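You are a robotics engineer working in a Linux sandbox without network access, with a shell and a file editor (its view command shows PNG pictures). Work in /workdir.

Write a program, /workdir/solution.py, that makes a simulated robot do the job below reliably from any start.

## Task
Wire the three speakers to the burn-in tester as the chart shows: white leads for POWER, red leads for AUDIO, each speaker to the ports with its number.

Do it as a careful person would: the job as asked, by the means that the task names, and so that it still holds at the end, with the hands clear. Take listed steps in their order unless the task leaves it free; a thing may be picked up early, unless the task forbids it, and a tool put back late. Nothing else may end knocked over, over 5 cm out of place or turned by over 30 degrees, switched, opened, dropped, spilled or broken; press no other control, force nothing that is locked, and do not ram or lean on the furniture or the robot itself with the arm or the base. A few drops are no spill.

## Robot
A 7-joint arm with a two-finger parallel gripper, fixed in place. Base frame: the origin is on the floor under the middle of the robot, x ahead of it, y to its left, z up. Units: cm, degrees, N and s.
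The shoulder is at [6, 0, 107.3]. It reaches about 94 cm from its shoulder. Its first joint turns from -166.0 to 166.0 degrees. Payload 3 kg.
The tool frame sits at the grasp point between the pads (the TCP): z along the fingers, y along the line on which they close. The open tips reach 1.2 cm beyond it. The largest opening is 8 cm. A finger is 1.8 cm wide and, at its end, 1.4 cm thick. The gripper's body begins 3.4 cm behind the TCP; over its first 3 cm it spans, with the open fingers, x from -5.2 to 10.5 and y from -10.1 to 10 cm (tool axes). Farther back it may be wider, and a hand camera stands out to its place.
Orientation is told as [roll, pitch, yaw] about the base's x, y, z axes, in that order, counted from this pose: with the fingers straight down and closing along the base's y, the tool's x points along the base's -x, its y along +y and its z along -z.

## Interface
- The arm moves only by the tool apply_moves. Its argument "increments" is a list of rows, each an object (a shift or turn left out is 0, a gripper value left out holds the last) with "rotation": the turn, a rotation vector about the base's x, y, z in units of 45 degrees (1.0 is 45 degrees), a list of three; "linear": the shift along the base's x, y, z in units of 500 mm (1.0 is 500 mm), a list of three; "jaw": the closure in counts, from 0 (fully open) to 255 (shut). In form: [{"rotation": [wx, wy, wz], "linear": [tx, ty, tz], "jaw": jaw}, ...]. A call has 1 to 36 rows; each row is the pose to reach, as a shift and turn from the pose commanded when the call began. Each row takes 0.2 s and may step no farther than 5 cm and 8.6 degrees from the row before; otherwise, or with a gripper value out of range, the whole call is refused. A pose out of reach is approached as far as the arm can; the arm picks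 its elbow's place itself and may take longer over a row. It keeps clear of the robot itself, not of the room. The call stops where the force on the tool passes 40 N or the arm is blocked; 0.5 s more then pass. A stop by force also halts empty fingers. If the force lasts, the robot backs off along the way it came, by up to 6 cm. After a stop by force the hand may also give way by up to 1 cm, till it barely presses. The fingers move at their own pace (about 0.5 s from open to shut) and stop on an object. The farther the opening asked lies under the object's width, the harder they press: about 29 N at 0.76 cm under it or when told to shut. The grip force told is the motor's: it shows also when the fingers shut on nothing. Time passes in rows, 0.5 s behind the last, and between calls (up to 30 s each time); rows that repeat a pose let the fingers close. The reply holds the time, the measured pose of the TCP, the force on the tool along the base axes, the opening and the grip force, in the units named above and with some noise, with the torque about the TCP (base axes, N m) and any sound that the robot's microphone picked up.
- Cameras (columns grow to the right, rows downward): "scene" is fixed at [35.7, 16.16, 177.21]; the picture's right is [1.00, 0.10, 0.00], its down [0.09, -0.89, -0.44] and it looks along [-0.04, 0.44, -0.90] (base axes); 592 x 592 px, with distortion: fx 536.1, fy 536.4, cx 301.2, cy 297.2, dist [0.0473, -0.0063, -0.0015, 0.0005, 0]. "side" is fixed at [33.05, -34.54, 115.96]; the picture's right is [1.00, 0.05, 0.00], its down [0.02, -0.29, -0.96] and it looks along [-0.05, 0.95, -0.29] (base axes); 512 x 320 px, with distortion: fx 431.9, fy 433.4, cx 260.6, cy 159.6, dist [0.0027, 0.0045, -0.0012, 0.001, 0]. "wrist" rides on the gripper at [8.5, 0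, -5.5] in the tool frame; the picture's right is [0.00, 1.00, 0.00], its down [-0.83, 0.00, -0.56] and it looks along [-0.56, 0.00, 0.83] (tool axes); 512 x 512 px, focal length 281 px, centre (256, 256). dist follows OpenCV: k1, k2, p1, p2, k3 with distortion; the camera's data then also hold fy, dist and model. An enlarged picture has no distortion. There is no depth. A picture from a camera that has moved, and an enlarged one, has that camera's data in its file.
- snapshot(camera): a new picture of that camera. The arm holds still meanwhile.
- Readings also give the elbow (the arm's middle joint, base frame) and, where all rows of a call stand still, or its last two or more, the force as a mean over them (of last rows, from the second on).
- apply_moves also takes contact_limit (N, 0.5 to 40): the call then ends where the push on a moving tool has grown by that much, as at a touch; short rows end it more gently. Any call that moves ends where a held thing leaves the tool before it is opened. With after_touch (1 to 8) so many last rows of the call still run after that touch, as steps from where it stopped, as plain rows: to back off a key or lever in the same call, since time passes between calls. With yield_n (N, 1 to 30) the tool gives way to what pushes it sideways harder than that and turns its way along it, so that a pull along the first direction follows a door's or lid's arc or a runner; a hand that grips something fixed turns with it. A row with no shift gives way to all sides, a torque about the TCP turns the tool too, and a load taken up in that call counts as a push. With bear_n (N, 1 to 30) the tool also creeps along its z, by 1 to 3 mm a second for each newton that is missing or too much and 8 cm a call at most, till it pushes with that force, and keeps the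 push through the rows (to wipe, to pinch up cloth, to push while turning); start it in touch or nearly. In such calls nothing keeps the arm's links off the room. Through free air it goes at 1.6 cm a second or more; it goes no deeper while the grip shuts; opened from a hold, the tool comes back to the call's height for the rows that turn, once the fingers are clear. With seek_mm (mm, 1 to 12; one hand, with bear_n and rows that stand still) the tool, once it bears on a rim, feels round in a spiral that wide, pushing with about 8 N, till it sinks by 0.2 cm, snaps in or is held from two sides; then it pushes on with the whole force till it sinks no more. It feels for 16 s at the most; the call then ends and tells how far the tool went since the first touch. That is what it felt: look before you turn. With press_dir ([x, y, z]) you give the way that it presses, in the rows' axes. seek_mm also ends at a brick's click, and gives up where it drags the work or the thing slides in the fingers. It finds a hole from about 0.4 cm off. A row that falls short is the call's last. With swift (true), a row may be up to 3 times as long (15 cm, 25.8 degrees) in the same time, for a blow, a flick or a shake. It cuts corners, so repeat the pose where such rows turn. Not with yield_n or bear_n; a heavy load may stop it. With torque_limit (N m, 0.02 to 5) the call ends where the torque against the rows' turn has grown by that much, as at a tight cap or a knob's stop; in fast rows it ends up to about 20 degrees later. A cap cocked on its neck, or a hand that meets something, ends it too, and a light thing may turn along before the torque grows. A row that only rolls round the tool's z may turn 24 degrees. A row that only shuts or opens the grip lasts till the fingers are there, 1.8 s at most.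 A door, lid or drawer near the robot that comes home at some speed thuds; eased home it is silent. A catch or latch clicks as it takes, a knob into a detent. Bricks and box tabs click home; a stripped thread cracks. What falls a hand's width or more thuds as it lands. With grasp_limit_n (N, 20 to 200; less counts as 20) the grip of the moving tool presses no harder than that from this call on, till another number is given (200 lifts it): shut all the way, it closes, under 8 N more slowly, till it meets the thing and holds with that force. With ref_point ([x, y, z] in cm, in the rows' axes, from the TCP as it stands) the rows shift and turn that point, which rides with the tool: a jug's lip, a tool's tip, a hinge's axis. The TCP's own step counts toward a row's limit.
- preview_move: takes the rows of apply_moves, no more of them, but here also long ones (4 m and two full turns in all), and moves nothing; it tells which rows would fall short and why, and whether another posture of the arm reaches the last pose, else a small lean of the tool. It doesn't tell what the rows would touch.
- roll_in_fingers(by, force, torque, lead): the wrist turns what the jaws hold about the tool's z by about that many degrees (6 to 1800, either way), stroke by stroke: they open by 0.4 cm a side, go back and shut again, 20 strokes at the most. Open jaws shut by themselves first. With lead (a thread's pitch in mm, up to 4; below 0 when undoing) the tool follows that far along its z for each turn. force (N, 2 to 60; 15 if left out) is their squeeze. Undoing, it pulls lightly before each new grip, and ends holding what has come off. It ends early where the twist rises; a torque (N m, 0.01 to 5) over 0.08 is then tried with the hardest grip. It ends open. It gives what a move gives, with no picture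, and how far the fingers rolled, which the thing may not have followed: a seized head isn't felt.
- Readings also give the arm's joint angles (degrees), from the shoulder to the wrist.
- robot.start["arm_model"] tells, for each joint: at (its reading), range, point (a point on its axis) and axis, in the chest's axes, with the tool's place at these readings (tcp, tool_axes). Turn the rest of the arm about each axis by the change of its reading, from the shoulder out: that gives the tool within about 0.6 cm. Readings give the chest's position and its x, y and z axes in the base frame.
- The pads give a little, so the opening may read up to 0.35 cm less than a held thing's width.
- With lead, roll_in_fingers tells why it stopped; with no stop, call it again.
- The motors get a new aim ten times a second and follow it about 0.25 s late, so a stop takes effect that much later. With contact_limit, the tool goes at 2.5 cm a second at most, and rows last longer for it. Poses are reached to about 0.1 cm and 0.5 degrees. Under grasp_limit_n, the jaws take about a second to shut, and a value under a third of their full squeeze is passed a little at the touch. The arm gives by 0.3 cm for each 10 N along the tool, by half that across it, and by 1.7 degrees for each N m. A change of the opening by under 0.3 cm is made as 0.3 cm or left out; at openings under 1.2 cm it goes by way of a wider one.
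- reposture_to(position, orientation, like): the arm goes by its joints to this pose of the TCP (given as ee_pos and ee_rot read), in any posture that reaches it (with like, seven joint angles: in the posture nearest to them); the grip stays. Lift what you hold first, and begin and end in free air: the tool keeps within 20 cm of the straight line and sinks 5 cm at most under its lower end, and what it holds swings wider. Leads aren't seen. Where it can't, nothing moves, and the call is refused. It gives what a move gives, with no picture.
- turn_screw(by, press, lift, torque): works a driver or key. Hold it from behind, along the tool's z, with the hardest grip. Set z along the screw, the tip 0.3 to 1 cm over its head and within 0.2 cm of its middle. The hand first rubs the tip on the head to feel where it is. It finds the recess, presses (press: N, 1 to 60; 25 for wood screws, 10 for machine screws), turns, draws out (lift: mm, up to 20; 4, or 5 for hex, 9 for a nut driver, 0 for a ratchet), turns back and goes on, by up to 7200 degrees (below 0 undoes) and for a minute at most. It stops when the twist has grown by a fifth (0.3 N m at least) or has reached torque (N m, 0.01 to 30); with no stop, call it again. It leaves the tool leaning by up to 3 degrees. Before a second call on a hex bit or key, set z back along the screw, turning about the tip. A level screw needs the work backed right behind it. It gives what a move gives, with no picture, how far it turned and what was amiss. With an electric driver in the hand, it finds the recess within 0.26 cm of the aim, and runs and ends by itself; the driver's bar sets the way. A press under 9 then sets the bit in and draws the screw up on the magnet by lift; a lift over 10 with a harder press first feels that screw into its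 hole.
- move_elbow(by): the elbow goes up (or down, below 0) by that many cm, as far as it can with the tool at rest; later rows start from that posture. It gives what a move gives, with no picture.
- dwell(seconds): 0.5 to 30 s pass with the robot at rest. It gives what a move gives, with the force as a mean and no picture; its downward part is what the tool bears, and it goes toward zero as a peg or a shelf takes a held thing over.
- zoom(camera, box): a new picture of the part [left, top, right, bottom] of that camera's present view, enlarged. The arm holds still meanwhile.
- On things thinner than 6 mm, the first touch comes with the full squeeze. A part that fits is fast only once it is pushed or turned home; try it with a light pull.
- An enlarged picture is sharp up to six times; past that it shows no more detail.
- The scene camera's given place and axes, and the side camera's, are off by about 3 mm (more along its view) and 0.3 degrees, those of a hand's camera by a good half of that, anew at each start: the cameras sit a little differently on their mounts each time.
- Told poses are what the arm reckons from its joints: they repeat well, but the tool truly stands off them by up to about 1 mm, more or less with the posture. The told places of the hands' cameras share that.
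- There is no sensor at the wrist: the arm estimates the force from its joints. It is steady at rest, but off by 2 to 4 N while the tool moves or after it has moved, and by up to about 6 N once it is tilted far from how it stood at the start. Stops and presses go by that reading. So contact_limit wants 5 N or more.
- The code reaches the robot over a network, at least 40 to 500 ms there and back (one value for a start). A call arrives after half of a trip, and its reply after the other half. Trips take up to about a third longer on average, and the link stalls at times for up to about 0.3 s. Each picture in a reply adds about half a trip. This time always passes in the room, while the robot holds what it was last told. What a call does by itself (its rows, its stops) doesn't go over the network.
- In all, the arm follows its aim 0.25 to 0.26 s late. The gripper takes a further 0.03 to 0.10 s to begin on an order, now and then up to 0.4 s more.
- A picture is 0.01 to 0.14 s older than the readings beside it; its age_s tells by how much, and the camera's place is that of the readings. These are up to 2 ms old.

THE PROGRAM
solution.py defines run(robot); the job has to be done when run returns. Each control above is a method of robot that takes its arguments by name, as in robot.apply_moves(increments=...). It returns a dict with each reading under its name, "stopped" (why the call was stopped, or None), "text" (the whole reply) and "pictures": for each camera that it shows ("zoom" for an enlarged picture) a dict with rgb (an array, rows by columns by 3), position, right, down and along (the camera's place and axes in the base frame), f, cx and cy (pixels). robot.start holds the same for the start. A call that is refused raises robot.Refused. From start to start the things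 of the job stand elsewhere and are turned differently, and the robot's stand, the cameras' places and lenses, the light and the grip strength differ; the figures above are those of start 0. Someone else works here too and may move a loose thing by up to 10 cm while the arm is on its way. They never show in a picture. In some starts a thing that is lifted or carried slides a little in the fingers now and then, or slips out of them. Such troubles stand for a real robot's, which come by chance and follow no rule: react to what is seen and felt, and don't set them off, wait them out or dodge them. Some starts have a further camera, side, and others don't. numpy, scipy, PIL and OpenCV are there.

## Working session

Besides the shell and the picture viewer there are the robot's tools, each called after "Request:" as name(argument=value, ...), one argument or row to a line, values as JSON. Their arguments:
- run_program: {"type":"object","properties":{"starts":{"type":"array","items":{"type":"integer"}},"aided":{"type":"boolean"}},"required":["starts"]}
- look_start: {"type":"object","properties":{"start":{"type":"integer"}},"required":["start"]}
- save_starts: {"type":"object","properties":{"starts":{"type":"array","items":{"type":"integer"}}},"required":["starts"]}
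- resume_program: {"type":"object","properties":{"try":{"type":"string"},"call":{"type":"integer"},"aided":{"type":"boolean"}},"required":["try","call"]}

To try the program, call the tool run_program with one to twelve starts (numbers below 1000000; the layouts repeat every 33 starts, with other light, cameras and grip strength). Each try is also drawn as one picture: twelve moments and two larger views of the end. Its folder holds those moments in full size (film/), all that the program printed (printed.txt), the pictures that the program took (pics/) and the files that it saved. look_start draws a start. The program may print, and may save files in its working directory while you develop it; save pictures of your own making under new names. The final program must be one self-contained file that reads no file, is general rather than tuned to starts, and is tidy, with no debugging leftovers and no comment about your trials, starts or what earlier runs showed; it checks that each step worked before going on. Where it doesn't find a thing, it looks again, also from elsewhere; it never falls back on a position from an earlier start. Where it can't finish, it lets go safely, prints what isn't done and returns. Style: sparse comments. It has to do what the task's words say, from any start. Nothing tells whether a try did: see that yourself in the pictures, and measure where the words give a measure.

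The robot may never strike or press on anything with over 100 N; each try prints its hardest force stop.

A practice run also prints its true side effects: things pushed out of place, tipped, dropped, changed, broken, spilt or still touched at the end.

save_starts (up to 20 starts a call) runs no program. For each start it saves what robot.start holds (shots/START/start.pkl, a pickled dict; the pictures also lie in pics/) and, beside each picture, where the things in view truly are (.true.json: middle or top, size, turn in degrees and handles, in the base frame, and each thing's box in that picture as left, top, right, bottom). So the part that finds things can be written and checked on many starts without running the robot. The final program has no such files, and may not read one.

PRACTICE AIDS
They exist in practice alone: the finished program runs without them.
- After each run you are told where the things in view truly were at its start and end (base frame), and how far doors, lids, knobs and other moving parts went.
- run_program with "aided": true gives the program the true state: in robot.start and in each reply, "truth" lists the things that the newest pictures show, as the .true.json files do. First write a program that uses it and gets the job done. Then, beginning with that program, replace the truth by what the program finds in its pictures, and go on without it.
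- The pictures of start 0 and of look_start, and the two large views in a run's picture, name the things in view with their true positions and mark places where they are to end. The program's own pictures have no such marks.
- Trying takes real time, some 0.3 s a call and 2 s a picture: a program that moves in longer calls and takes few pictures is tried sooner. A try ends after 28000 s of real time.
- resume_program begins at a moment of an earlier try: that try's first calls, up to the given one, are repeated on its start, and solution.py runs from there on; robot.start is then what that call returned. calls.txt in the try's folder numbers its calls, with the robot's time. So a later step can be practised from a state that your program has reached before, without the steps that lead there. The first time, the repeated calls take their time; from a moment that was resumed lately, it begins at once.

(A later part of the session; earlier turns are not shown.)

```bash
cd /workdir && sed -n 1,420p src/60_work.py
```

```text
# ---------------------------------------------------------------- the work

def note(*a):
    pass


class Wiring:
    ROUNDS = 80

    def __init__(self, robot):
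        self.robot, self.arm = robot, Arm(robot)
        self.done = {"tester": set(), "speaker": set()}
        self.failures, self.last_seen, self.tidied, self.ends = [], {}, 0, []
        self.survey = self.room = self.mat_edge = self.on_top = None
        self.gaping, self.mended = [], []
        self.aims, self.on_edge, self.twisted, self.twists = [], [], None, itertools.cycle((0, 0, 60, 0, 0, -60))

    @property
    def side(self):
        """The speakers' plugs would be in the hand's way, so the tester comes first."""
        return "speaker" if len(self.done["tester"]) == 6 or self.done["speaker"] else "tester"

    def travel(self, stops):
        _, posture = self.arm.best_posture(stops)
        if posture is None:
            raise Trouble("a pose is out of reach")
        self.arm.begin(stops, posture)

    def sightings(self):
        """Pictures in which to look for the tester: those of the start, then new ones with the arm swung round."""
        pictures = self.robot.start["pictures"]
        yield from (View(pictures[camera]) for camera in ("scene", "wrist", "side") if camera in pictures)
        ahead = heading_of(self.arm.p)
        for heading in ahead + vec(0, 40, -40, 80, -80, 120, -120):
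            try:
                self.travel([(raised(40 * direction(heading), self.arm.kin.shoulder[2] + 18), hand(heading, 0))])
            except Trouble:
                continue
            yield self.arm.photo()
            yield View(self.robot.snapshot(camera="scene")["pictures"]["scene"])

    def find_tester(self):
        arm = self.arm
        for view in self.sightings():
            found = find_buttons(view, arm.kin.shoulder[2] - 18)
            if found:
                arm.shift_frame(*found)
                over_the_mat = [(vec(0, -20, 38), hand(0, 0))]
                try:
                    self.travel(over_the_mat)
                except Trouble:
                    arm.round_the_mast()
                    self.travel(over_the_mat)
                closer = find_buttons(arm.photo(), BUTTONS[2])
                note('found', *found, closer and closer[0], closer and closer[1])
                if closer:
                    return arm.shift_frame(*closer)
                arm.shift_frame(-arm.origin @ arm.axes, -found[1])
        raise Trouble("the tester was not found")

    def calibrate_camera(self):
        """Finds how the hand camera sits from the finger pads, against a new background if they do not show well."""
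        arm = self.arm
        for y, z in ((-26, 11), (-22, 14), (-18, 17), (-22, 22)):
            arm.go((vec(0, y, z), hand(0, 0)), gap=8.1)
            sights = [(arm.zoom_pixel((256 + 146 * side, 370), 5), side, arm.width) for side in (-1, 1)]
            arm.grip(0)
            shut = arm.zoom_pixel((256, 370), 5)
            shift, turned, miss = fit_mount(sights + [(shut, side, arm.width) for side in (-1, 1)])
            note('mount', shift, miss)
            if miss < 10:
                arm.mount_shift, arm.mount_turn = shift, turned
                return
        raise Trouble("the finger pads do not show in the hand camera")

    def calibrate(self):
        """Sets the working frame exactly on the tester's ports."""
        arm = self.arm
        looks = [(vec(x, -10, 10.5), hand(0, 22)) for x in (-10, 0, 10)]
        away = vec(10, -12, HIGH_ABOVE), hand(0, 10)
        self.travel([(vec(0, -24, HIGH_ABOVE), hand(0, 0)), (vec(0, -26, 11), hand(0, 0)), *looks, away])
        self.calibrate_camera()
        views = []
        for p, r in looks:
            arm.go((p, r), gap=8.1)
            views.append(arm.zoom(vec(p[0], 0, 7.5), 2.1))
        arm.go(away)
        origin, yaw, res = fit_tester(views)
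        note('calibrated', arm.mount_shift, origin, yaw, res, views)
        arm.shift_frame(origin, yaw)

    def look_around(self):
        arm = self.arm
        self.travel([(vec(5, -17, 48), hand(0, -12))])
        views = [arm.zoom(vec(x, -12, 0), 2.6) for x in (-25, 35, 5)]
        self.survey = Map(views, (-42, 50), (-29, 10), 0.08, self.mat_edge)
        self.mat_edge = self.survey.mat_edge
        plugged = [port_place(side, i) for side in self.done for i in self.done[side]]
        self.room, self.ends = Room(self.survey, plugged), []
        for colour, group in GROUPS.items():
            waiting, loose = self.waiting(colour), len(set(group) - self.done["tester"])
            if loose or waiting:
                self.ends += find_ends(self.survey, colour, waiting, loose, plugged, self.last_seen)
        self.last_seen = {e.port: e.plug for e in self.ends if e.port is not None and e.sure}
        note('survey', self.survey, self.ends, views)
        self.find_layers()

    def waiting(self, colour):
        return sorted(set(GROUPS[colour]) & self.done["tester"] - self.done["speaker"])

    def find_layers(self):
        """Finds out which lead lies on top wherever two cross."""
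        leads = [e for i, e in enumerate(self.ends) if not any(e.same_lead(other) for other in self.ends[:i])]
        for a, b in itertools.combinations(leads, 2):
            for at in crossings(a.line, b.line) if self.side == "speaker" or None in (a.port, b.port) else ():
                if a.colour == b.colour:
                    view = self.arm.zoom(raised(at, 0.45), 6)
                    darker = (dimming(view, a, b, at) - dimming(view, b, a, at)) / (0.04 if a.colour == "red" else 0.015)
                    note('crossing', view, at, darker, [a.line, b.line])
                else:
                    darker = 2 * np.subtract(*(self.survey.read(self.survey.ink[e.colour], at[None])[0] for e in (b, a)))
                for end in self.ends:
                    end.over += [(other, ramp(sign * darker, -1, 1)) for own, other, sign in ((a, b, 1), (b, a, -1)) if end.same_lead(own)]

    def check_ports(self):
        """Strikes off the ports that show an empty hole; tells whether there were any."""
        self.travel([(vec(0, -24, HIGH_ABOVE), hand(0, 15))])
        count = sum(map(len, self.done.values()))
        for side, index in [(side, index) for side in self.done for index in self.done[side]]:
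            port = port_place(side, index)
            view = self.arm.zoom(port, 6)
            score = find_hole(view, plug_kind(side, index), port, 0.3)[1]
            note('port', view, side, index, score)
            if score > 0.8:
                self.done[side].discard(index)
        return sum(map(len, self.done.values())) < count

    def job_for(self, end):
        if self.side == "speaker":
            index = min(self.waiting(end.colour)) if end.port is None else end.port
        else:
            index = next(i for i in GROUPS[end.colour] if i not in self.done["tester"])
        return Job(end, self.side, index, port_place(self.side, index))

    def heads(self):
        """The ends that are to be plugged in at this stage, and those not told apart yet."""
        if self.side == "speaker":
            return [e for e in self.ends if not e.loose and self.waiting(e.colour)]
        return [e for e in self.ends if e.port is None and not (e.sure and e.plug.kind == "slim" and e.mate)
                and set(GROUPS[e.colour]) - self.done["tester"]]

    def choose_job(self):
        """The best job, the ends of leads that had better be shifted first, and those that it would shut in."""
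        heads, rated, easy = self.heads(), [], []
        for end in (e for e in heads if e.sure and (self.side, e.plug.kind) != ("tester", "slim")):
            job, plug = self.job_for(end), end.plug
            crowd = crowding(self.survey, end, self.ends, self.side)
            tried = self.tries_at(plug.at)
            strain = job.plan(self.arm, self.room, plug) if plug.at[1] > self.mat_edge[1] - 0.8 else np.inf
            if self.side == "tester":
                course = cKDTree(laid_course(job.index))
                buried = [e for e in heads if not end.same_lead(e) and course.query(e.line)[0].min() < 1]
                harm = sum(1.5 if e.colour == "red" else 3 for e in buried)
            else:
                buried, harm = heads, abs(port_place("tester", end.port)[0]) / 4
            if self.on_top and plug.same_as(self.on_top, 8, 60):
                buried, harm = [], -10
            note('job', plug.kind, plug.at, round(plug.heading), job.index, round(crowd, 2), round(strain, 1), round(harm, 1), round(end.burden(), 1))
            if strain < TOO_AWKWARD:
                easy.append(end)
                if crowd < 0.25 and tried < 2:
                    rated.append((0.3 * strain + 40 * crowd + 6 * tried + harm + end.burden(), job, buried))
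        hard = [e for e in heads if not any(map(e.same_lead, easy))]
        cornered = [e for e in hard if e.loose and ((abs(e.line[:, 0]) < 20) & (e.line[:, 1] > -6)).mean() > 0.5]
        if not rated:
            return None, heads, cornered
        _, job, buried = min(rated, key=lambda t: t[0])
        covering = [e for e in heads for other, surely in job.end.over if e.same_lead(other) and surely > (0.6 if e.loose else 0.3)]
        return job, covering + [e for e in buried if (e.sure or not e.plug) and e not in covering and e in hard], cornered

    def planner(self, end, goodness):
        ports = [] if end.loose else [end.port] if end.sure or not end.plug else self.waiting(end.colour)
        planner = ShiftPlanner(self.arm, self.room, self.survey, goodness, self.ends, end, ports)
        for plug in [e.plug for e in self.on_edge if e.port in ports][-4:]:
            planner.shun(plug, 14, 20)
        for aim in self.aims:
            planner.shun(aim, 4, 4)
        if end.plug:
            planner.shun(end.plug, 12, 4)
        return planner

    def choose_shift(self, awkward, worth):
        goodness, options = Goodness(self.arm, self.room, self.survey, self.side), []
        stuck = cKDTree([e.plug.at for e in awkward if e.plug] + [(99, 99)])
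        in_the_way = [e for e in self.ends if not e.loose and e not in awkward and stuck.query(e.line[:24])[0].min() < 2.5]
        lost = {e.colour for e in awkward if not e.plug}  # a plug out of sight leaves all of its colour in doubt
        for end in awkward + in_the_way:
            toll = end.burden() + 6 * (end in in_the_way) + 8 * (end.plug is not None and end.colour in lost)
            options += self.planner(end, goodness).options(self.failures, toll)
        return self.best_shift(options, worth, awkward)

    def best_shift(self, options, worth, to_be_taken=()):
        best, sequels = None, {}
        for shift in sorted(options, key=lambda s: s.cost)[:300]:
            if shift.cost > (best.cost - 1 if best else worth):
                break
            if self.room.blocks(shift.stops) or shift.twist and self.room.brushes_loops(shift.stops[-3:]):
                continue
            if shift.end in to_be_taken:
                key = shift.end.colour, *shift.outcome.at, shift.outcome.heading
                if key not in sequels:
                    sequels[key] = self.job_for(shift.end).plan(self.arm, self.room, shift.outcome)
                shift.cost += 0.1 * sequels[key] if sequels[key] < TOO_AWKWARD else 15
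            if best is None or shift.cost < best.cost:
                strain, shift.posture = self.arm.best_posture(shift.stops)
                shift.cost += 0.15 * strain
                if strain < TOO_AWKWARD and shift.cost < (best.cost if best else worth + 4):
                    best = shift
        return best

    def touch_down(self, p, r, clear):
        """Lowers the open fingers until they all but touch the mat."""
        arm = self.arm
        arm.go((p + 1.5 * Z, r))
        for _ in range(2):
            arm.line(p - 0.3 * Z, r, step=0.15, rest=0, contact_limit=6)
            if arm.p[2] < p[2] + clear:
                arm.line(raised(p[:2], arm.p[2] + (0.04 if arm.stopped else 0.2)), r)
                return
        raise Trouble("the fingers came down on something")

    def look_closely(self, seen):
        view = self.arm.zoom(raised(seen.at, 0.4), 2.6)
        close = Map([view], seen.at[0] + vec(-5, 5), seen.at[1] + vec(-5, 5), 0.04, self.mat_edge)
        plugs = [plug for plug in close.plugs([seen.kind] + ["on edge"] * (seen.kind != "red")) if plug.same_as(seen, 1.2, 20)]
        note('close', view, close, seen, plugs)
        if not plugs:
            raise Trouble("the plug is no longer where it was seen")
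        plug = Plug(seen.kind, plugs[0].at, plugs[0].heading)
        return plug if plugs[0].kind == "on edge" else Plug(plug.kind, plug.point(front_edge(view, plug) + 0.05), plug.heading)

    def take(self, job):
        arm, kind = self.arm, job.end.plug.kind
        stops = job.stops(job.end.plug)
        arm.begin(stops, job.posture)
        arm.go(stops[1], gap=WIDTH[kind] + 1.0)
        stops = job.stops(self.look_closely(job.end.plug))
        self.touch_down(*stops[2], 0.25)
        arm.grip(0)
        note('gripped', kind, arm.p, arm.width)
        self.check_flat(job.end)
        if not -0.13 < arm.width - GRIPPED[kind] < 0.15:
            raise Trouble("the fingers did not close on the plug")
        self.last_seen.pop(job.end.port, None)
        tied = [e for e in self.ends if e.port is not None and e is not job.end]
        near = any(np.linalg.norm(e.line - job.end.plug.at, axis=1).min() < 3 for e in tied)
        under = any(other in tied and surely > 0.3 for other, surely in job.end.over)
        note('carry', near, under)
        arm.go(*stops[3:], **({"contact_limit": 14} if near or under else {}))
        if arm.width < GRIPPED[kind] - 0.2:
            raise Trouble("the plug slipped out")

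    def push(self, touch, level, limit):
        """Pushes along the port in small steps; tells whether the plug snapped home, is blocked on the rim, or is part way in."""
        arm, rest, sent, outcome = self.arm, self.arm.force.copy(), self.arm.p.copy(), "part way"
        met, load, after_snap = None, np.zeros(3), 0
        for _ in range(33):
            step = 0.15 * Y + (touch - arm.p) * vec(0.5, 0, 0.5) * (arm.p[1] < touch[1])
            if load[1] < -10:
                step += load * vec(0.01, 0, 0.015)
            if met is not None and arm.p[1] > met + 0.2 and level > arm.p[2] + 0.05:
                step += min(level - arm.p[2], 0.12) * Z
            sent += step
            arm.line(arm.p + step, arm.r)
            load = arm.force - rest
            met = arm.p[1] if met is None and load[1] < -2.5 else met
            note('push', arm.p - touch, load, arm.width, "snap" in arm.reply["text"], arm.stopped)
            if outcome == "home" or "snap" in arm.reply["text"]:
                outcome, after_snap = "home", after_snap + 1  # it snaps a millimetre short of the end
            elif load[1] < -15 and arm.p[1] < met + 0.09 and arm.p[1] < touch[1] + 0.75:
                outcome = "blocked"
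            if outcome == "blocked" or after_snap > 3 or arm.stopped or load[1] < -33 or arm.p[1] > limit:
                break
        if not arm.stopped:
            arm.line(arm.p + (arm.p - sent), arm.r)
        return outcome

    def push_from_behind(self, hole, kind, limit):
        """A stiff plug slides in the fingers, so they take it by the neck and push on its shoulders."""
        arm, r = self.arm, self.arm.r
        arm.grip(WIDTH[kind] + 0.5)
        behind = hole - (BODY + 0.6 * TIP[kind]) * Y - r @ vec(-0.9, 0, 1.2) - 0.25 * Z
        arm.go((vec(hole[0], behind[1], arm.p[2]), r), (behind, r))
        arm.grip(0)
        note('regrip', arm.zoom_pixel((256, 352), 4), arm.width)
        return self.push(behind - Y, behind[2] + 0.12, limit) if arm.holding else "lost"

    def plug_in(self, job):
        arm, kind = self.arm, job.end.plug.kind
        r, limit = hand(0, PLUG_IN_LEAN[job.side]), -2.1 if job.side == "tester" else -1.6
        lean, back = PICK[job.side]
        view = arm.zoom_pixel((256, 352), 6)
        note('held', view, kind, job.side)
        rise = tip_rise(view, arm.p, arm.r, kind, job.side)
        tip = r @ hand(0, lean).T @ vec(0, back + TIP[kind], THICK[kind] / 2 - tip_height(lean) + rise)
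        arm.go((job.port + vec(0, -5.5, -0.3), r))
        view = arm.zoom(job.port, 5)
        hole, score = find_hole(view, kind, job.port, 0.3)
        note('hole', view, hole - job.port, score)
        if score < 0.7:
            hole = job.port
        for aside, up in ((0, 0), (0, 0.17), (0, -0.17), (0.17, 0), (-0.17, 0), (0, 0.34), (0, -0.34)):
            touch = hole - tip + vec(aside, 0, up)
            arm.go((vec(arm.p[0], min(arm.p[1], touch[1] - 0.6), arm.p[2]), r), (touch - 0.6 * Y, r))
            arm.line(touch - 0.15 * Y, r)
            outcome = self.push(touch, (hole - tip)[2] + rise - 0.08, limit)
            if outcome != "blocked":
                break
            note('retry')
        if outcome == "part way":
            outcome = self.push_from_behind(hole, kind, limit)
        note('pushed', kind, job.side, job.index, outcome)
        if outcome != "home":
            arm.go((arm.p - 3.5 * Y, r))
            raise Trouble("the plug did not snap in")
        self.done[job.side].add(job.index)
        self.leave_port(kind)

    def leave_port(self, kind):
        arm = self.arm
        arm.grip(WIDTH[kind] + 0.8)
        (x, y, z), r = arm.p, arm.r
        arm.go((vec(x, y - 0.6, z + 2), r), (vec(x, -6, z + 8), r), (vec(x, -10, HIGH_ABOVE), r))

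    def mend(self):
        """Looks down on the speakers' plugs and presses home one that a tug has drawn part way out; tells whether it did."""
        arm, ports = self.arm, [port_place("speaker", i) for i in range(6)]
        before, above = (vec(0, -15, 30), hand(0, 0)), (vec(0, -1, 29), hand(0, 0))
        self.travel([before, above])
        arm.go(above)
        shades = [gap_shade(arm.zoom(port, 6), plug_kind("speaker", i), port) for i, port in enumerate(ports)]
        note('shades', vec(*shades))
        self.gaping = [i for i in range(6) if shades[i] < 0.42]
        arm.go(before)
        for index in self.gaping:
            if self.mended.count(index) < 2:
                self.mended.append(index)
                self.reseat(plug_kind("speaker", index), ports[index], 7 + 3.5 * self.mended.count(index))
                return True
        return False

    def reseat(self, kind, port, resistance):
        """A drooping plug jams, so it is lifted under the push until it resists with this force."""
        arm, p, r = self.arm, port - 2.4 * Y, hand(0, PLUG_IN_LEAN["speaker"])
        stops = [(vec(p[0], -10, HIGH_ABOVE), r), (p + vec(0, -1, 5), r), (p, r)]
        self.travel(stops)
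        arm.go(*stops[1:], gap=3.6, contact_limit=10)
        arm.grip(0)
        rest, load, lifting = arm.force.copy(), np.zeros(3), True
        for _ in range(30):
            if not arm.holding or arm.stopped or load[1] < -22 or arm.p[1] > -1.5:
                break
            lifting = lifting and load[2] > -resistance and arm.p[2] < p[2] + 1
            arm.line(arm.p + vec(0.01 * load[0], 0.15 * (load[1] > -12 or not lifting), 0.1 * (lifting and load[1] < -5)), r)
            load = arm.force - rest
            note('reseat', arm.p - p, load)
        arm.line(arm.p + load * vec(0.02, 0.02, 0.03), r)
        self.leave_port(kind)

    def put_back(self, job):
        """Carries a plug that did not go in to a free spot on the mat."""
        arm = self.arm
        course = 360.0 if job.side == "speaker" and job.end.plug.heading < 0 else 0.0
        hold = Hold(0, 0, vec(arm.p[0], -12.5), course, 0, PICK[job.side][0], 0)
        arm.go((vec(arm.p[0], min(arm.p[1], -6), arm.p[2]), arm.r), (vec(arm.p[0], -11, max(arm.p[2], 10)), arm.r))
        shifts = self.planner(job.end, Goodness(arm, self.room, self.survey, job.side)).layings(hold)
        for shift in shifts:
            stops = shift.stops[5:-2]
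            if not self.room.blocks(stops) and arm.strain_from_here(stops) < TOO_AWKWARD:
                note('put back', shift.outcome.at, shift.outcome.heading)
                self.on_top = shift.outcome
                return arm.go(*stops)

    def do_job(self, job):
        self.failures.append(job.end.plug.at)
        self.on_top = None
        self.take(job)
        try:
            self.plug_in(job)
        except Trouble:
            if self.arm.holding and job.index not in self.done[job.side]:
                self.put_back(job)
            raise
        self.failures, self.aims, self.tidied = [], [], 0

    def do_shift(self, shift):
        arm, stops = self.arm, shift.stops
        note('shift', shift.cost, dict(vars(shift.hold), twist=shift.twist), stops[-2][0], shift.outcome.at, shift.outcome.heading)
        self.failures.append(shift.hold.at)
        self.on_top, self.tidied = shift.outcome, self.tidied + 1
        arm.begin(stops, shift.posture)
        arm.go(stops[1], gap=shift.hold.gap)
        self.touch_down(*stops[2], 0.6)
        arm.grip(0)
        note('gripped', 'cable', arm.p, arm.width)
        if not arm.holding:
            raise Trouble("the fingers missed the lead")
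        if shift.hold.link == 0 and not shift.twist:
            self.check_flat(shift.end)
        self.aims.append(shift.outcome)
        arm.go(*stops[3:-1 if shift.twist else -2], **({"contact_limit": 7} if shift.tied else {}))
        if shift.twist:
            arm.grip(4)
            arm.go(stops[-1])
        self.let_go()

    def rake(self, end):
        """Draws a lead away from the tester's foot, if the fingers can get at it."""
```

```bash
cd /workdir && sed -n 420,540p src/60_work.py; cat src/20_view.py
```

```text
        """Draws a lead away from the tester's foot, if the fingers can get at it."""
        arm, line = self.arm, resample(end.line, 1.0)
        cost = [10 * max(at[1], -3.3) + 0.05 * abs(i - len(line) / 2) + 5 * self.tries_at(at) for i, at in enumerate(line)]
        for at in line[np.argsort(cost)]:
            stops = raking_stops(at)
            if at[1] < -7 or self.room.blocks([(p - 0.6 * Y, r) for p, r in stops]):
                continue
            strain, posture = arm.best_posture(stops)
            if strain < TOO_AWKWARD:
                note('rake', at, strain)
                self.failures.append(at)
                self.tidied += 1
                arm.begin(stops, posture)
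                arm.go(stops[1], gap=0)
                self.touch_down(*stops[2], 1.0)
                arm.go(*stops[3:5], contact_limit=12)
                arm.go(stops[5])
                self.let_go()
                return True
        return False

    def tries_at(self, at):
        return sum(np.linalg.norm(at - failure) < 2.5 for failure in self.failures)

    def check_flat(self, end):
        """A white plug that stands on its edge or on a corner tells by its width in the fingers."""
        width = self.arm.width
        if end.colour == "white" and (0.55 < width < 1 or end.port is not None and 1.25 < width < 1.45):
            self.twisted = self.arm.p[:2]
            raise Trouble("the plug does not lie flat")

    def untwist(self, end):
        """The waves in a cable stand its plug on edge in some courses, so it is laid another way."""
        self.on_edge.append(end)
        planner = self.planner(end, Goodness(self.arm, self.room, self.survey, self.side))
        for twist in itertools.islice(self.twists, 6):
            shift = self.best_shift(planner.untwistings(self.failures, twist), 90, [end] * (end in self.heads()))
            if shift:
                return shift

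    def let_go(self):
        """Lays down what the fingers hold, and rises clear."""
        arm = self.arm
        lean = np.degrees(np.arccos(min(1, -arm.r[2, 2])))
        if arm.holding and arm.p[2] > tip_height(lean) + 0.6:
            if arm.p[1] > -11 and arm.p[2] > 7:
                arm.line(vec(arm.p[0], -12, arm.p[2]))
            arm.line(raised(arm.p[:2], min(arm.p[2], 6)), contact_limit=15 if arm.p[2] < 9 else 40, rest=0)
            arm.line(raised(arm.p[:2], tip_height(lean) + 0.25), contact_limit=8, rest=0, step=0.4)
        arm.grip(max(arm.width, 1.0) + 0.8)
        if abs(arm.p[0]) < 18 and arm.p[1] > -5 and arm.p[2] > 2.5:
            arm.line(vec(arm.p[0], -6, arm.p[2] + 3))
        arm.line(raised(arm.p[:2], max(arm.p[2], HOVER)))
        arm.line(raised(nearer(arm.p), max(arm.p[2], HIGH_ABOVE)))

    def step(self):
        """Looks, and then plugs one end in or moves a lead to where it can be taken; False if there is no way on."""
        self.look_around()
        twisted, self.twisted = self.twisted, None
        for end in self.ends if twisted is not None else ():
            shift = end.plug and np.linalg.norm(end.plug.at - twisted) < 2 and self.untwist(end)
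            if shift:
                self.do_shift(shift)
                return True
        job, awkward, cornered = self.choose_job()
        if job is None and any(e.plug is None for e in self.ends) and self.check_ports():
            return True
        shift = None
        if cornered and (job is None or self.tidied < 4):
            shift = self.choose_shift(cornered, 20)
            if not shift and self.rake(cornered[0]):
                return True
        if not shift and awkward and (job is None or self.tidied < 2):
            shift = self.choose_shift(awkward, 10 + job.end.burden() if job else 90)
        if shift:
            self.do_shift(shift)
        elif job:
            self.do_job(job)
        return bool(job or shift)

    def work(self):
        self.find_tester()
        self.calibrate()
        idle = 0
        for _ in range(self.ROUNDS):
            try:
                if len(self.done["speaker"]) == 6 and not self.check_ports() and not self.mend():
                    break
                idle = 0 if len(self.done["speaker"]) == 6 or self.step() else idle + 1
                if idle == 2:
                    note('stuck')
                    break
            except Trouble as trouble:
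                note('trouble', str(trouble), self.arm.stopped)
                self.let_go()

    def report(self):
        missing = [f"the {'POWER' if i < 3 else 'AUDIO'} lead {i % 3 + 1} is not in the {side}"
                   for side in self.done for i in range(6) if i not in self.done[side]]
        missing += [f"the {'POWER' if i < 3 else 'AUDIO'} plug of speaker {i % 3 + 1} may not be quite home" for i in self.gaping]
        print("Not done: " + "; ".join(missing) + "." if missing else "All six leads are plugged in at both ends.")


def run(robot):
    wiring = Wiring(robot)
    try:
        wiring.work()
    except (Trouble, robot.Refused) as trouble:
        print("Stopped:", trouble)
        if wiring.arm.holding:
            wiring.let_go()
    wiring.report()


# ---------------------------------------------------------------- cameras

class View:
    """A picture with its camera: place p, and axes (right, down, along) as columns of r."""

    def __init__(self, data):
        self.rgb = data["rgb"]
        self.p = vec(*data["position"])
        u, _, v = np.linalg.svd(np.c_[data["right"], data["down"], data["along"]])
        self.r = u @ v
        self.f, self.c = data["f"], vec(data["cx"], data["cy"])
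        self.lens = np.array([[self.f, 0, self.c[0]], [0, data.get("fy", self.f), self.c[1]], [0, 0, 1]])
        self.dist = np.array(data.get("dist", [0] * 5), float)

    def pixel(self, points):
        q = (np.asarray(points) - self.p) @ self.r
        return q[..., :2] / np.maximum(q[..., 2:], 1e-3) * self.f + self.c

    def ray(self, pixels):
        pixels = np.asarray(pixels, float)
        n = cv2.undistortPoints(pixels.reshape(-1, 1, 2), self.lens, self.dist).reshape(-1, 2)
        return (np.c_[n, np.ones(len(n))] @ self.r.T).reshape(pixels.shape[:-1] + (3,))

    def hit(self, pixels, axis, level):
        """Where the rays of pixels meet the plane on which a coordinate has this level."""
        ray = self.ray(pixels)
        return self.p + ray * ((level - self.p[axis]) / ray[..., axis])[..., None]

    def shows(self, points, margin=0):
        uv = self.pixel(points)
        return ((uv > margin) & (uv < vec(*self.rgb.shape[1::-1]) - 1 - margin)).all(-1)

    def sample(self, points, image=None):
        uv = self.pixel(points).astype(np.float32)
        image = self.rgb if image is None else image
        return cv2.remap(image, uv[..., 0], uv[..., 1], cv2.INTER_LINEAR, borderMode=cv2.BORDER_REPLICATE)


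def grid(origin, a, b, span_a, span_b, step):
    """Points of a plane, rows along b and columns along a."""
    s, t = (np.arange(lo, hi + step / 2, step) for lo, hi in (span_a, span_b))
    return origin + s[None, :, None] * a + t[:, None, None] * b


# ---------------------------------------------------------------- the arm

TOO_AWKWARD = 30.0


def hand(heading, lean):
    """Tool axes with the camera behind the fingers, which lean forward along the heading."""
    return turn(2, 90 + heading) @ turn(1, -lean) @ DOWN


def between(p0, r0, p1, r1, step=4.5, swing=8.0):
    w = rotvec(r1 @ r0.T)
    n = max(1, int(np.ceil(max(np.linalg.norm(p1 - p0) / step, np.linalg.norm(w) / swing))))
    return [(p0 + (p1 - p0) * k / n, rotmat(w * k / n) @ r0) for k in range(1, n + 1)]


def route(stops):
    return [pose for a, b in zip(stops, stops[1:]) for pose in between(*a, *b)]


class Arm:
    """The robot, with all poses in a working frame that can be set."""

    def __init__(self, robot):
        self.robot, self.kin = robot, Kinematics(robot.start)
        self.origin, self.axes = np.zeros(3), np.eye(3)
        self.mount_shift, self.mount_turn = np.zeros(3), np.eye(3)
        self.read(robot.start)
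        self.wrist = View(robot.start["pictures"]["wrist"])

    def read(self, reply):
        self.reply = reply
        self.p = (vec(*reply["ee_pos"]) - self.origin) @ self.axes
        self.r = self.axes.T @ Rotation.from_euler("xyz", reply["ee_rot"], degrees=True).as_matrix() @ DOWN
        self.q, self.width = vec(*reply["joint angles"]), reply["grip_width"]
        self.force = vec(*reply["force"]) @ self.axes
        self.stopped = reply["stopped"]
        self.holding = reply["grasp_force"] > 5 and self.width > 0.08

    def shift_frame(self, origin, yaw):
        self.origin, self.axes = self.origin + self.axes @ origin, self.axes @ turn(2, yaw)
        self.read(self.reply)

    def in_base(self, p, r):
        return self.origin + self.axes @ p, self.axes @ r

    def rows(self, path, gap=None):
        rows = [{"linear": list(self.axes @ (p - self.p) / 50),
                 "rotation": list(self.axes @ rotvec(r @ self.r.T) / 45)} for p, r in path]
        for row in rows if gap is not None else ():
            row["jaw"] = int(np.clip(round(255 * (1 - gap / 8.1)), 0, 255))
        return rows

    def run(self, path, gap=None, **options):
        self.read(self.robot.apply_moves(increments=self.rows(path, gap), **options))
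        if self.stopped and 'passed its limit' in self.stopped: note('FORCE', self.p, self.width, self.force, self.stopped[:70])

    def line(self, p, r=None, gap=None, step=4.5, rest=1, **options):
        path = between(self.p, self.r, p, self.r if r is None else r, step)
        self.run(path + path[-1:] * rest, gap, **options)

    def go(self, *stops, gap=None, **options):
        """Moves through free air, and makes sure of getting there."""
        path = route([(self.p, self.r), *stops])
        while path:
            start, part, path = (self.p, self.r), path[:34], path[34:]
            self.run(between(*start, *part[0])[:-1] + part + part[-1:] * (not path), gap, **options)
            if self.stopped or np.linalg.norm(self.p - part[-1][0]) > 1 or np.linalg.norm(rotvec(self.r @ part[-1][1].T)) > 3:
                raise Trouble("the arm did not get where it was sent")

    def best_posture(self, stops):
        """Strain and joint angles of the posture to begin these stops in."""
        q = self.kin.postures(*self.in_base(*stops[0]))
        if not len(q):
            return np.inf, None
        far = np.abs(q - self.q).max(1) / 80
        order = np.argsort(self.kin.strain(q) + far)[:60]
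        strain = self.kin.worst_strain(q[order], [self.in_base(*pose) for pose in route(stops)])
        best = (strain + far[order]).argmin()
        return strain[best], q[order[best]]

    def strain_from_here(self, stops):
        return self.kin.worst_strain(self.q[None], [self.in_base(*pose) for pose in route([(self.p, self.r), *stops])])[0]

    def grip(self, gap):
        self.line(self.p, gap=gap)

    def repose(self, p, r, like):
        p, r = self.in_base(p, r)
        angles = Rotation.from_matrix(r @ DOWN).as_euler("xyz", degrees=True)
        try:
            self.read(self.robot.reposture_to(position=list(p), orientation=list(angles), like=list(like)))
        except self.robot.Refused:
            note('refused', self.q, like)
            return False
        if self.stopped:
            raise Trouble("the arm was stopped on its way")
        return True

    def pose_at(self, q):
        p, r, _ = self.kin.forward(q[None])
        return (p[0] - self.origin) @ self.axes, self.axes.T @ r[0]

    def round_the_mast(self):
        """For an arm that starts behind the mast: leans away from it and passes it with the forearm upright."""
        self.line(self.p + vec(-10, -2, 0) @ self.axes)
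        for goal in ((130, -30, 45, 110, 0, 80), (130, -30, 45, 25, 0, 40), (130, -30, -60, 25, 0, 40), (110, -30, -60, 110, 0, 80)):
            goal = vec(*goal, 60)
            for q in np.linspace(self.q, goal, int(np.abs(goal - self.q).max() / 25) + 2)[1:]:
                self.repose(*self.pose_at(q), q)
                note('round', q, self.q)

    def begin(self, stops, posture):
        """Goes to the first of these stops, in a posture from which the others can be reached."""
        if self.repose(*stops[0], posture):
            return
        for part in (0.5, 0.3, 0.7):
            q = self.q + part * (posture - self.q)
            p, r = self.pose_at(q)
            if self.repose(vec(p[0], min(p[1], -12), max(p[2], 32)), r, q) and self.repose(*stops[0], posture):
                return
        self.go(stops[0])
        if not self.repose(*stops[0], posture) and self.strain_from_here(stops) > TOO_AWKWARD:
            raise Trouble("the arm found no posture for the move")

    def view(self, data):
        view = View(data)
        view.p = (view.p + view.r @ self.mount_shift - self.origin) @ self.axes
        view.r = self.axes.T @ view.r @ self.mount_turn
        return view

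    def photo(self):
        return self.view(self.robot.snapshot(camera="wrist")["pictures"]["wrist"])

    def zoom_pixel(self, centre, times):
        size = self.wrist.rgb.shape[0]
        half = int(size / times / 2)
        x, y = (int(v) for v in np.clip(centre, half, size - half))
        return self.view(self.robot.zoom(camera="wrist", box=[x - half, y - half, x + half, y + half])["pictures"]["zoom"])

    def zoom(self, point, times):
        q = ((point - self.p) @ self.r - EYE[0]) @ EYE[1]
        return self.zoom_pixel(q[:2] / q[2] * self.wrist.f + self.wrist.c, times)


PAD_CORNER = vec(1.04, 0.81, -0.76)
EYE = vec(8.5, 0, -5.55), np.c_[Y, -0.827 * X - 0.5622 * Z, -0.5622 * X + 0.827 * Z]


def pad_corner(view, side):
    """Pixel of the pointed outer corner of a dark finger pad."""
    value = cv2.GaussianBlur(view.rgb.max(2).astype(np.float32), (0, 0), 1)
    level = np.percentile(value, 10)
    for _ in range(2):
        _, labels, stats, _ = cv2.connectedComponentsWithStats((value < 1.45 * level + 8).astype(np.uint8))
        pad = labels == 1 + stats[1:, 4].argmax()
        level = np.percentile(value[pad], 65)
    rows, cols = np.nonzero(pad[150:400])
    if not len(rows):
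        return np.zeros(2)
    tip = cols * side >= (cols * side).max() - 1
    return vec((cols * side).max() * side, 150 + rows[tip].mean())


def fit_mount(sights):
    """Shift and turn of the hand camera off its told place, from pad corners at known openings; and the worst miss."""
    seen = [pad_corner(view, side) for view, side, _ in sights]

    def misses(x):
        out = []
        for (view, side, width), pixel in zip(sights, seen):
            corner = PAD_CORNER * vec(1, side, 1) + side * width / 2 * Y
            q = ((corner - EYE[0]) @ EYE[1] - x[:3]) @ turn(2, x[3])
            out += list(q[:2] / q[2] * view.f + view.c - pixel)
        return out
    fit = least_squares(misses, np.zeros(4))
    return fit.x[:3], turn(2, fit.x[3]), np.abs(fit.fun).max()
```

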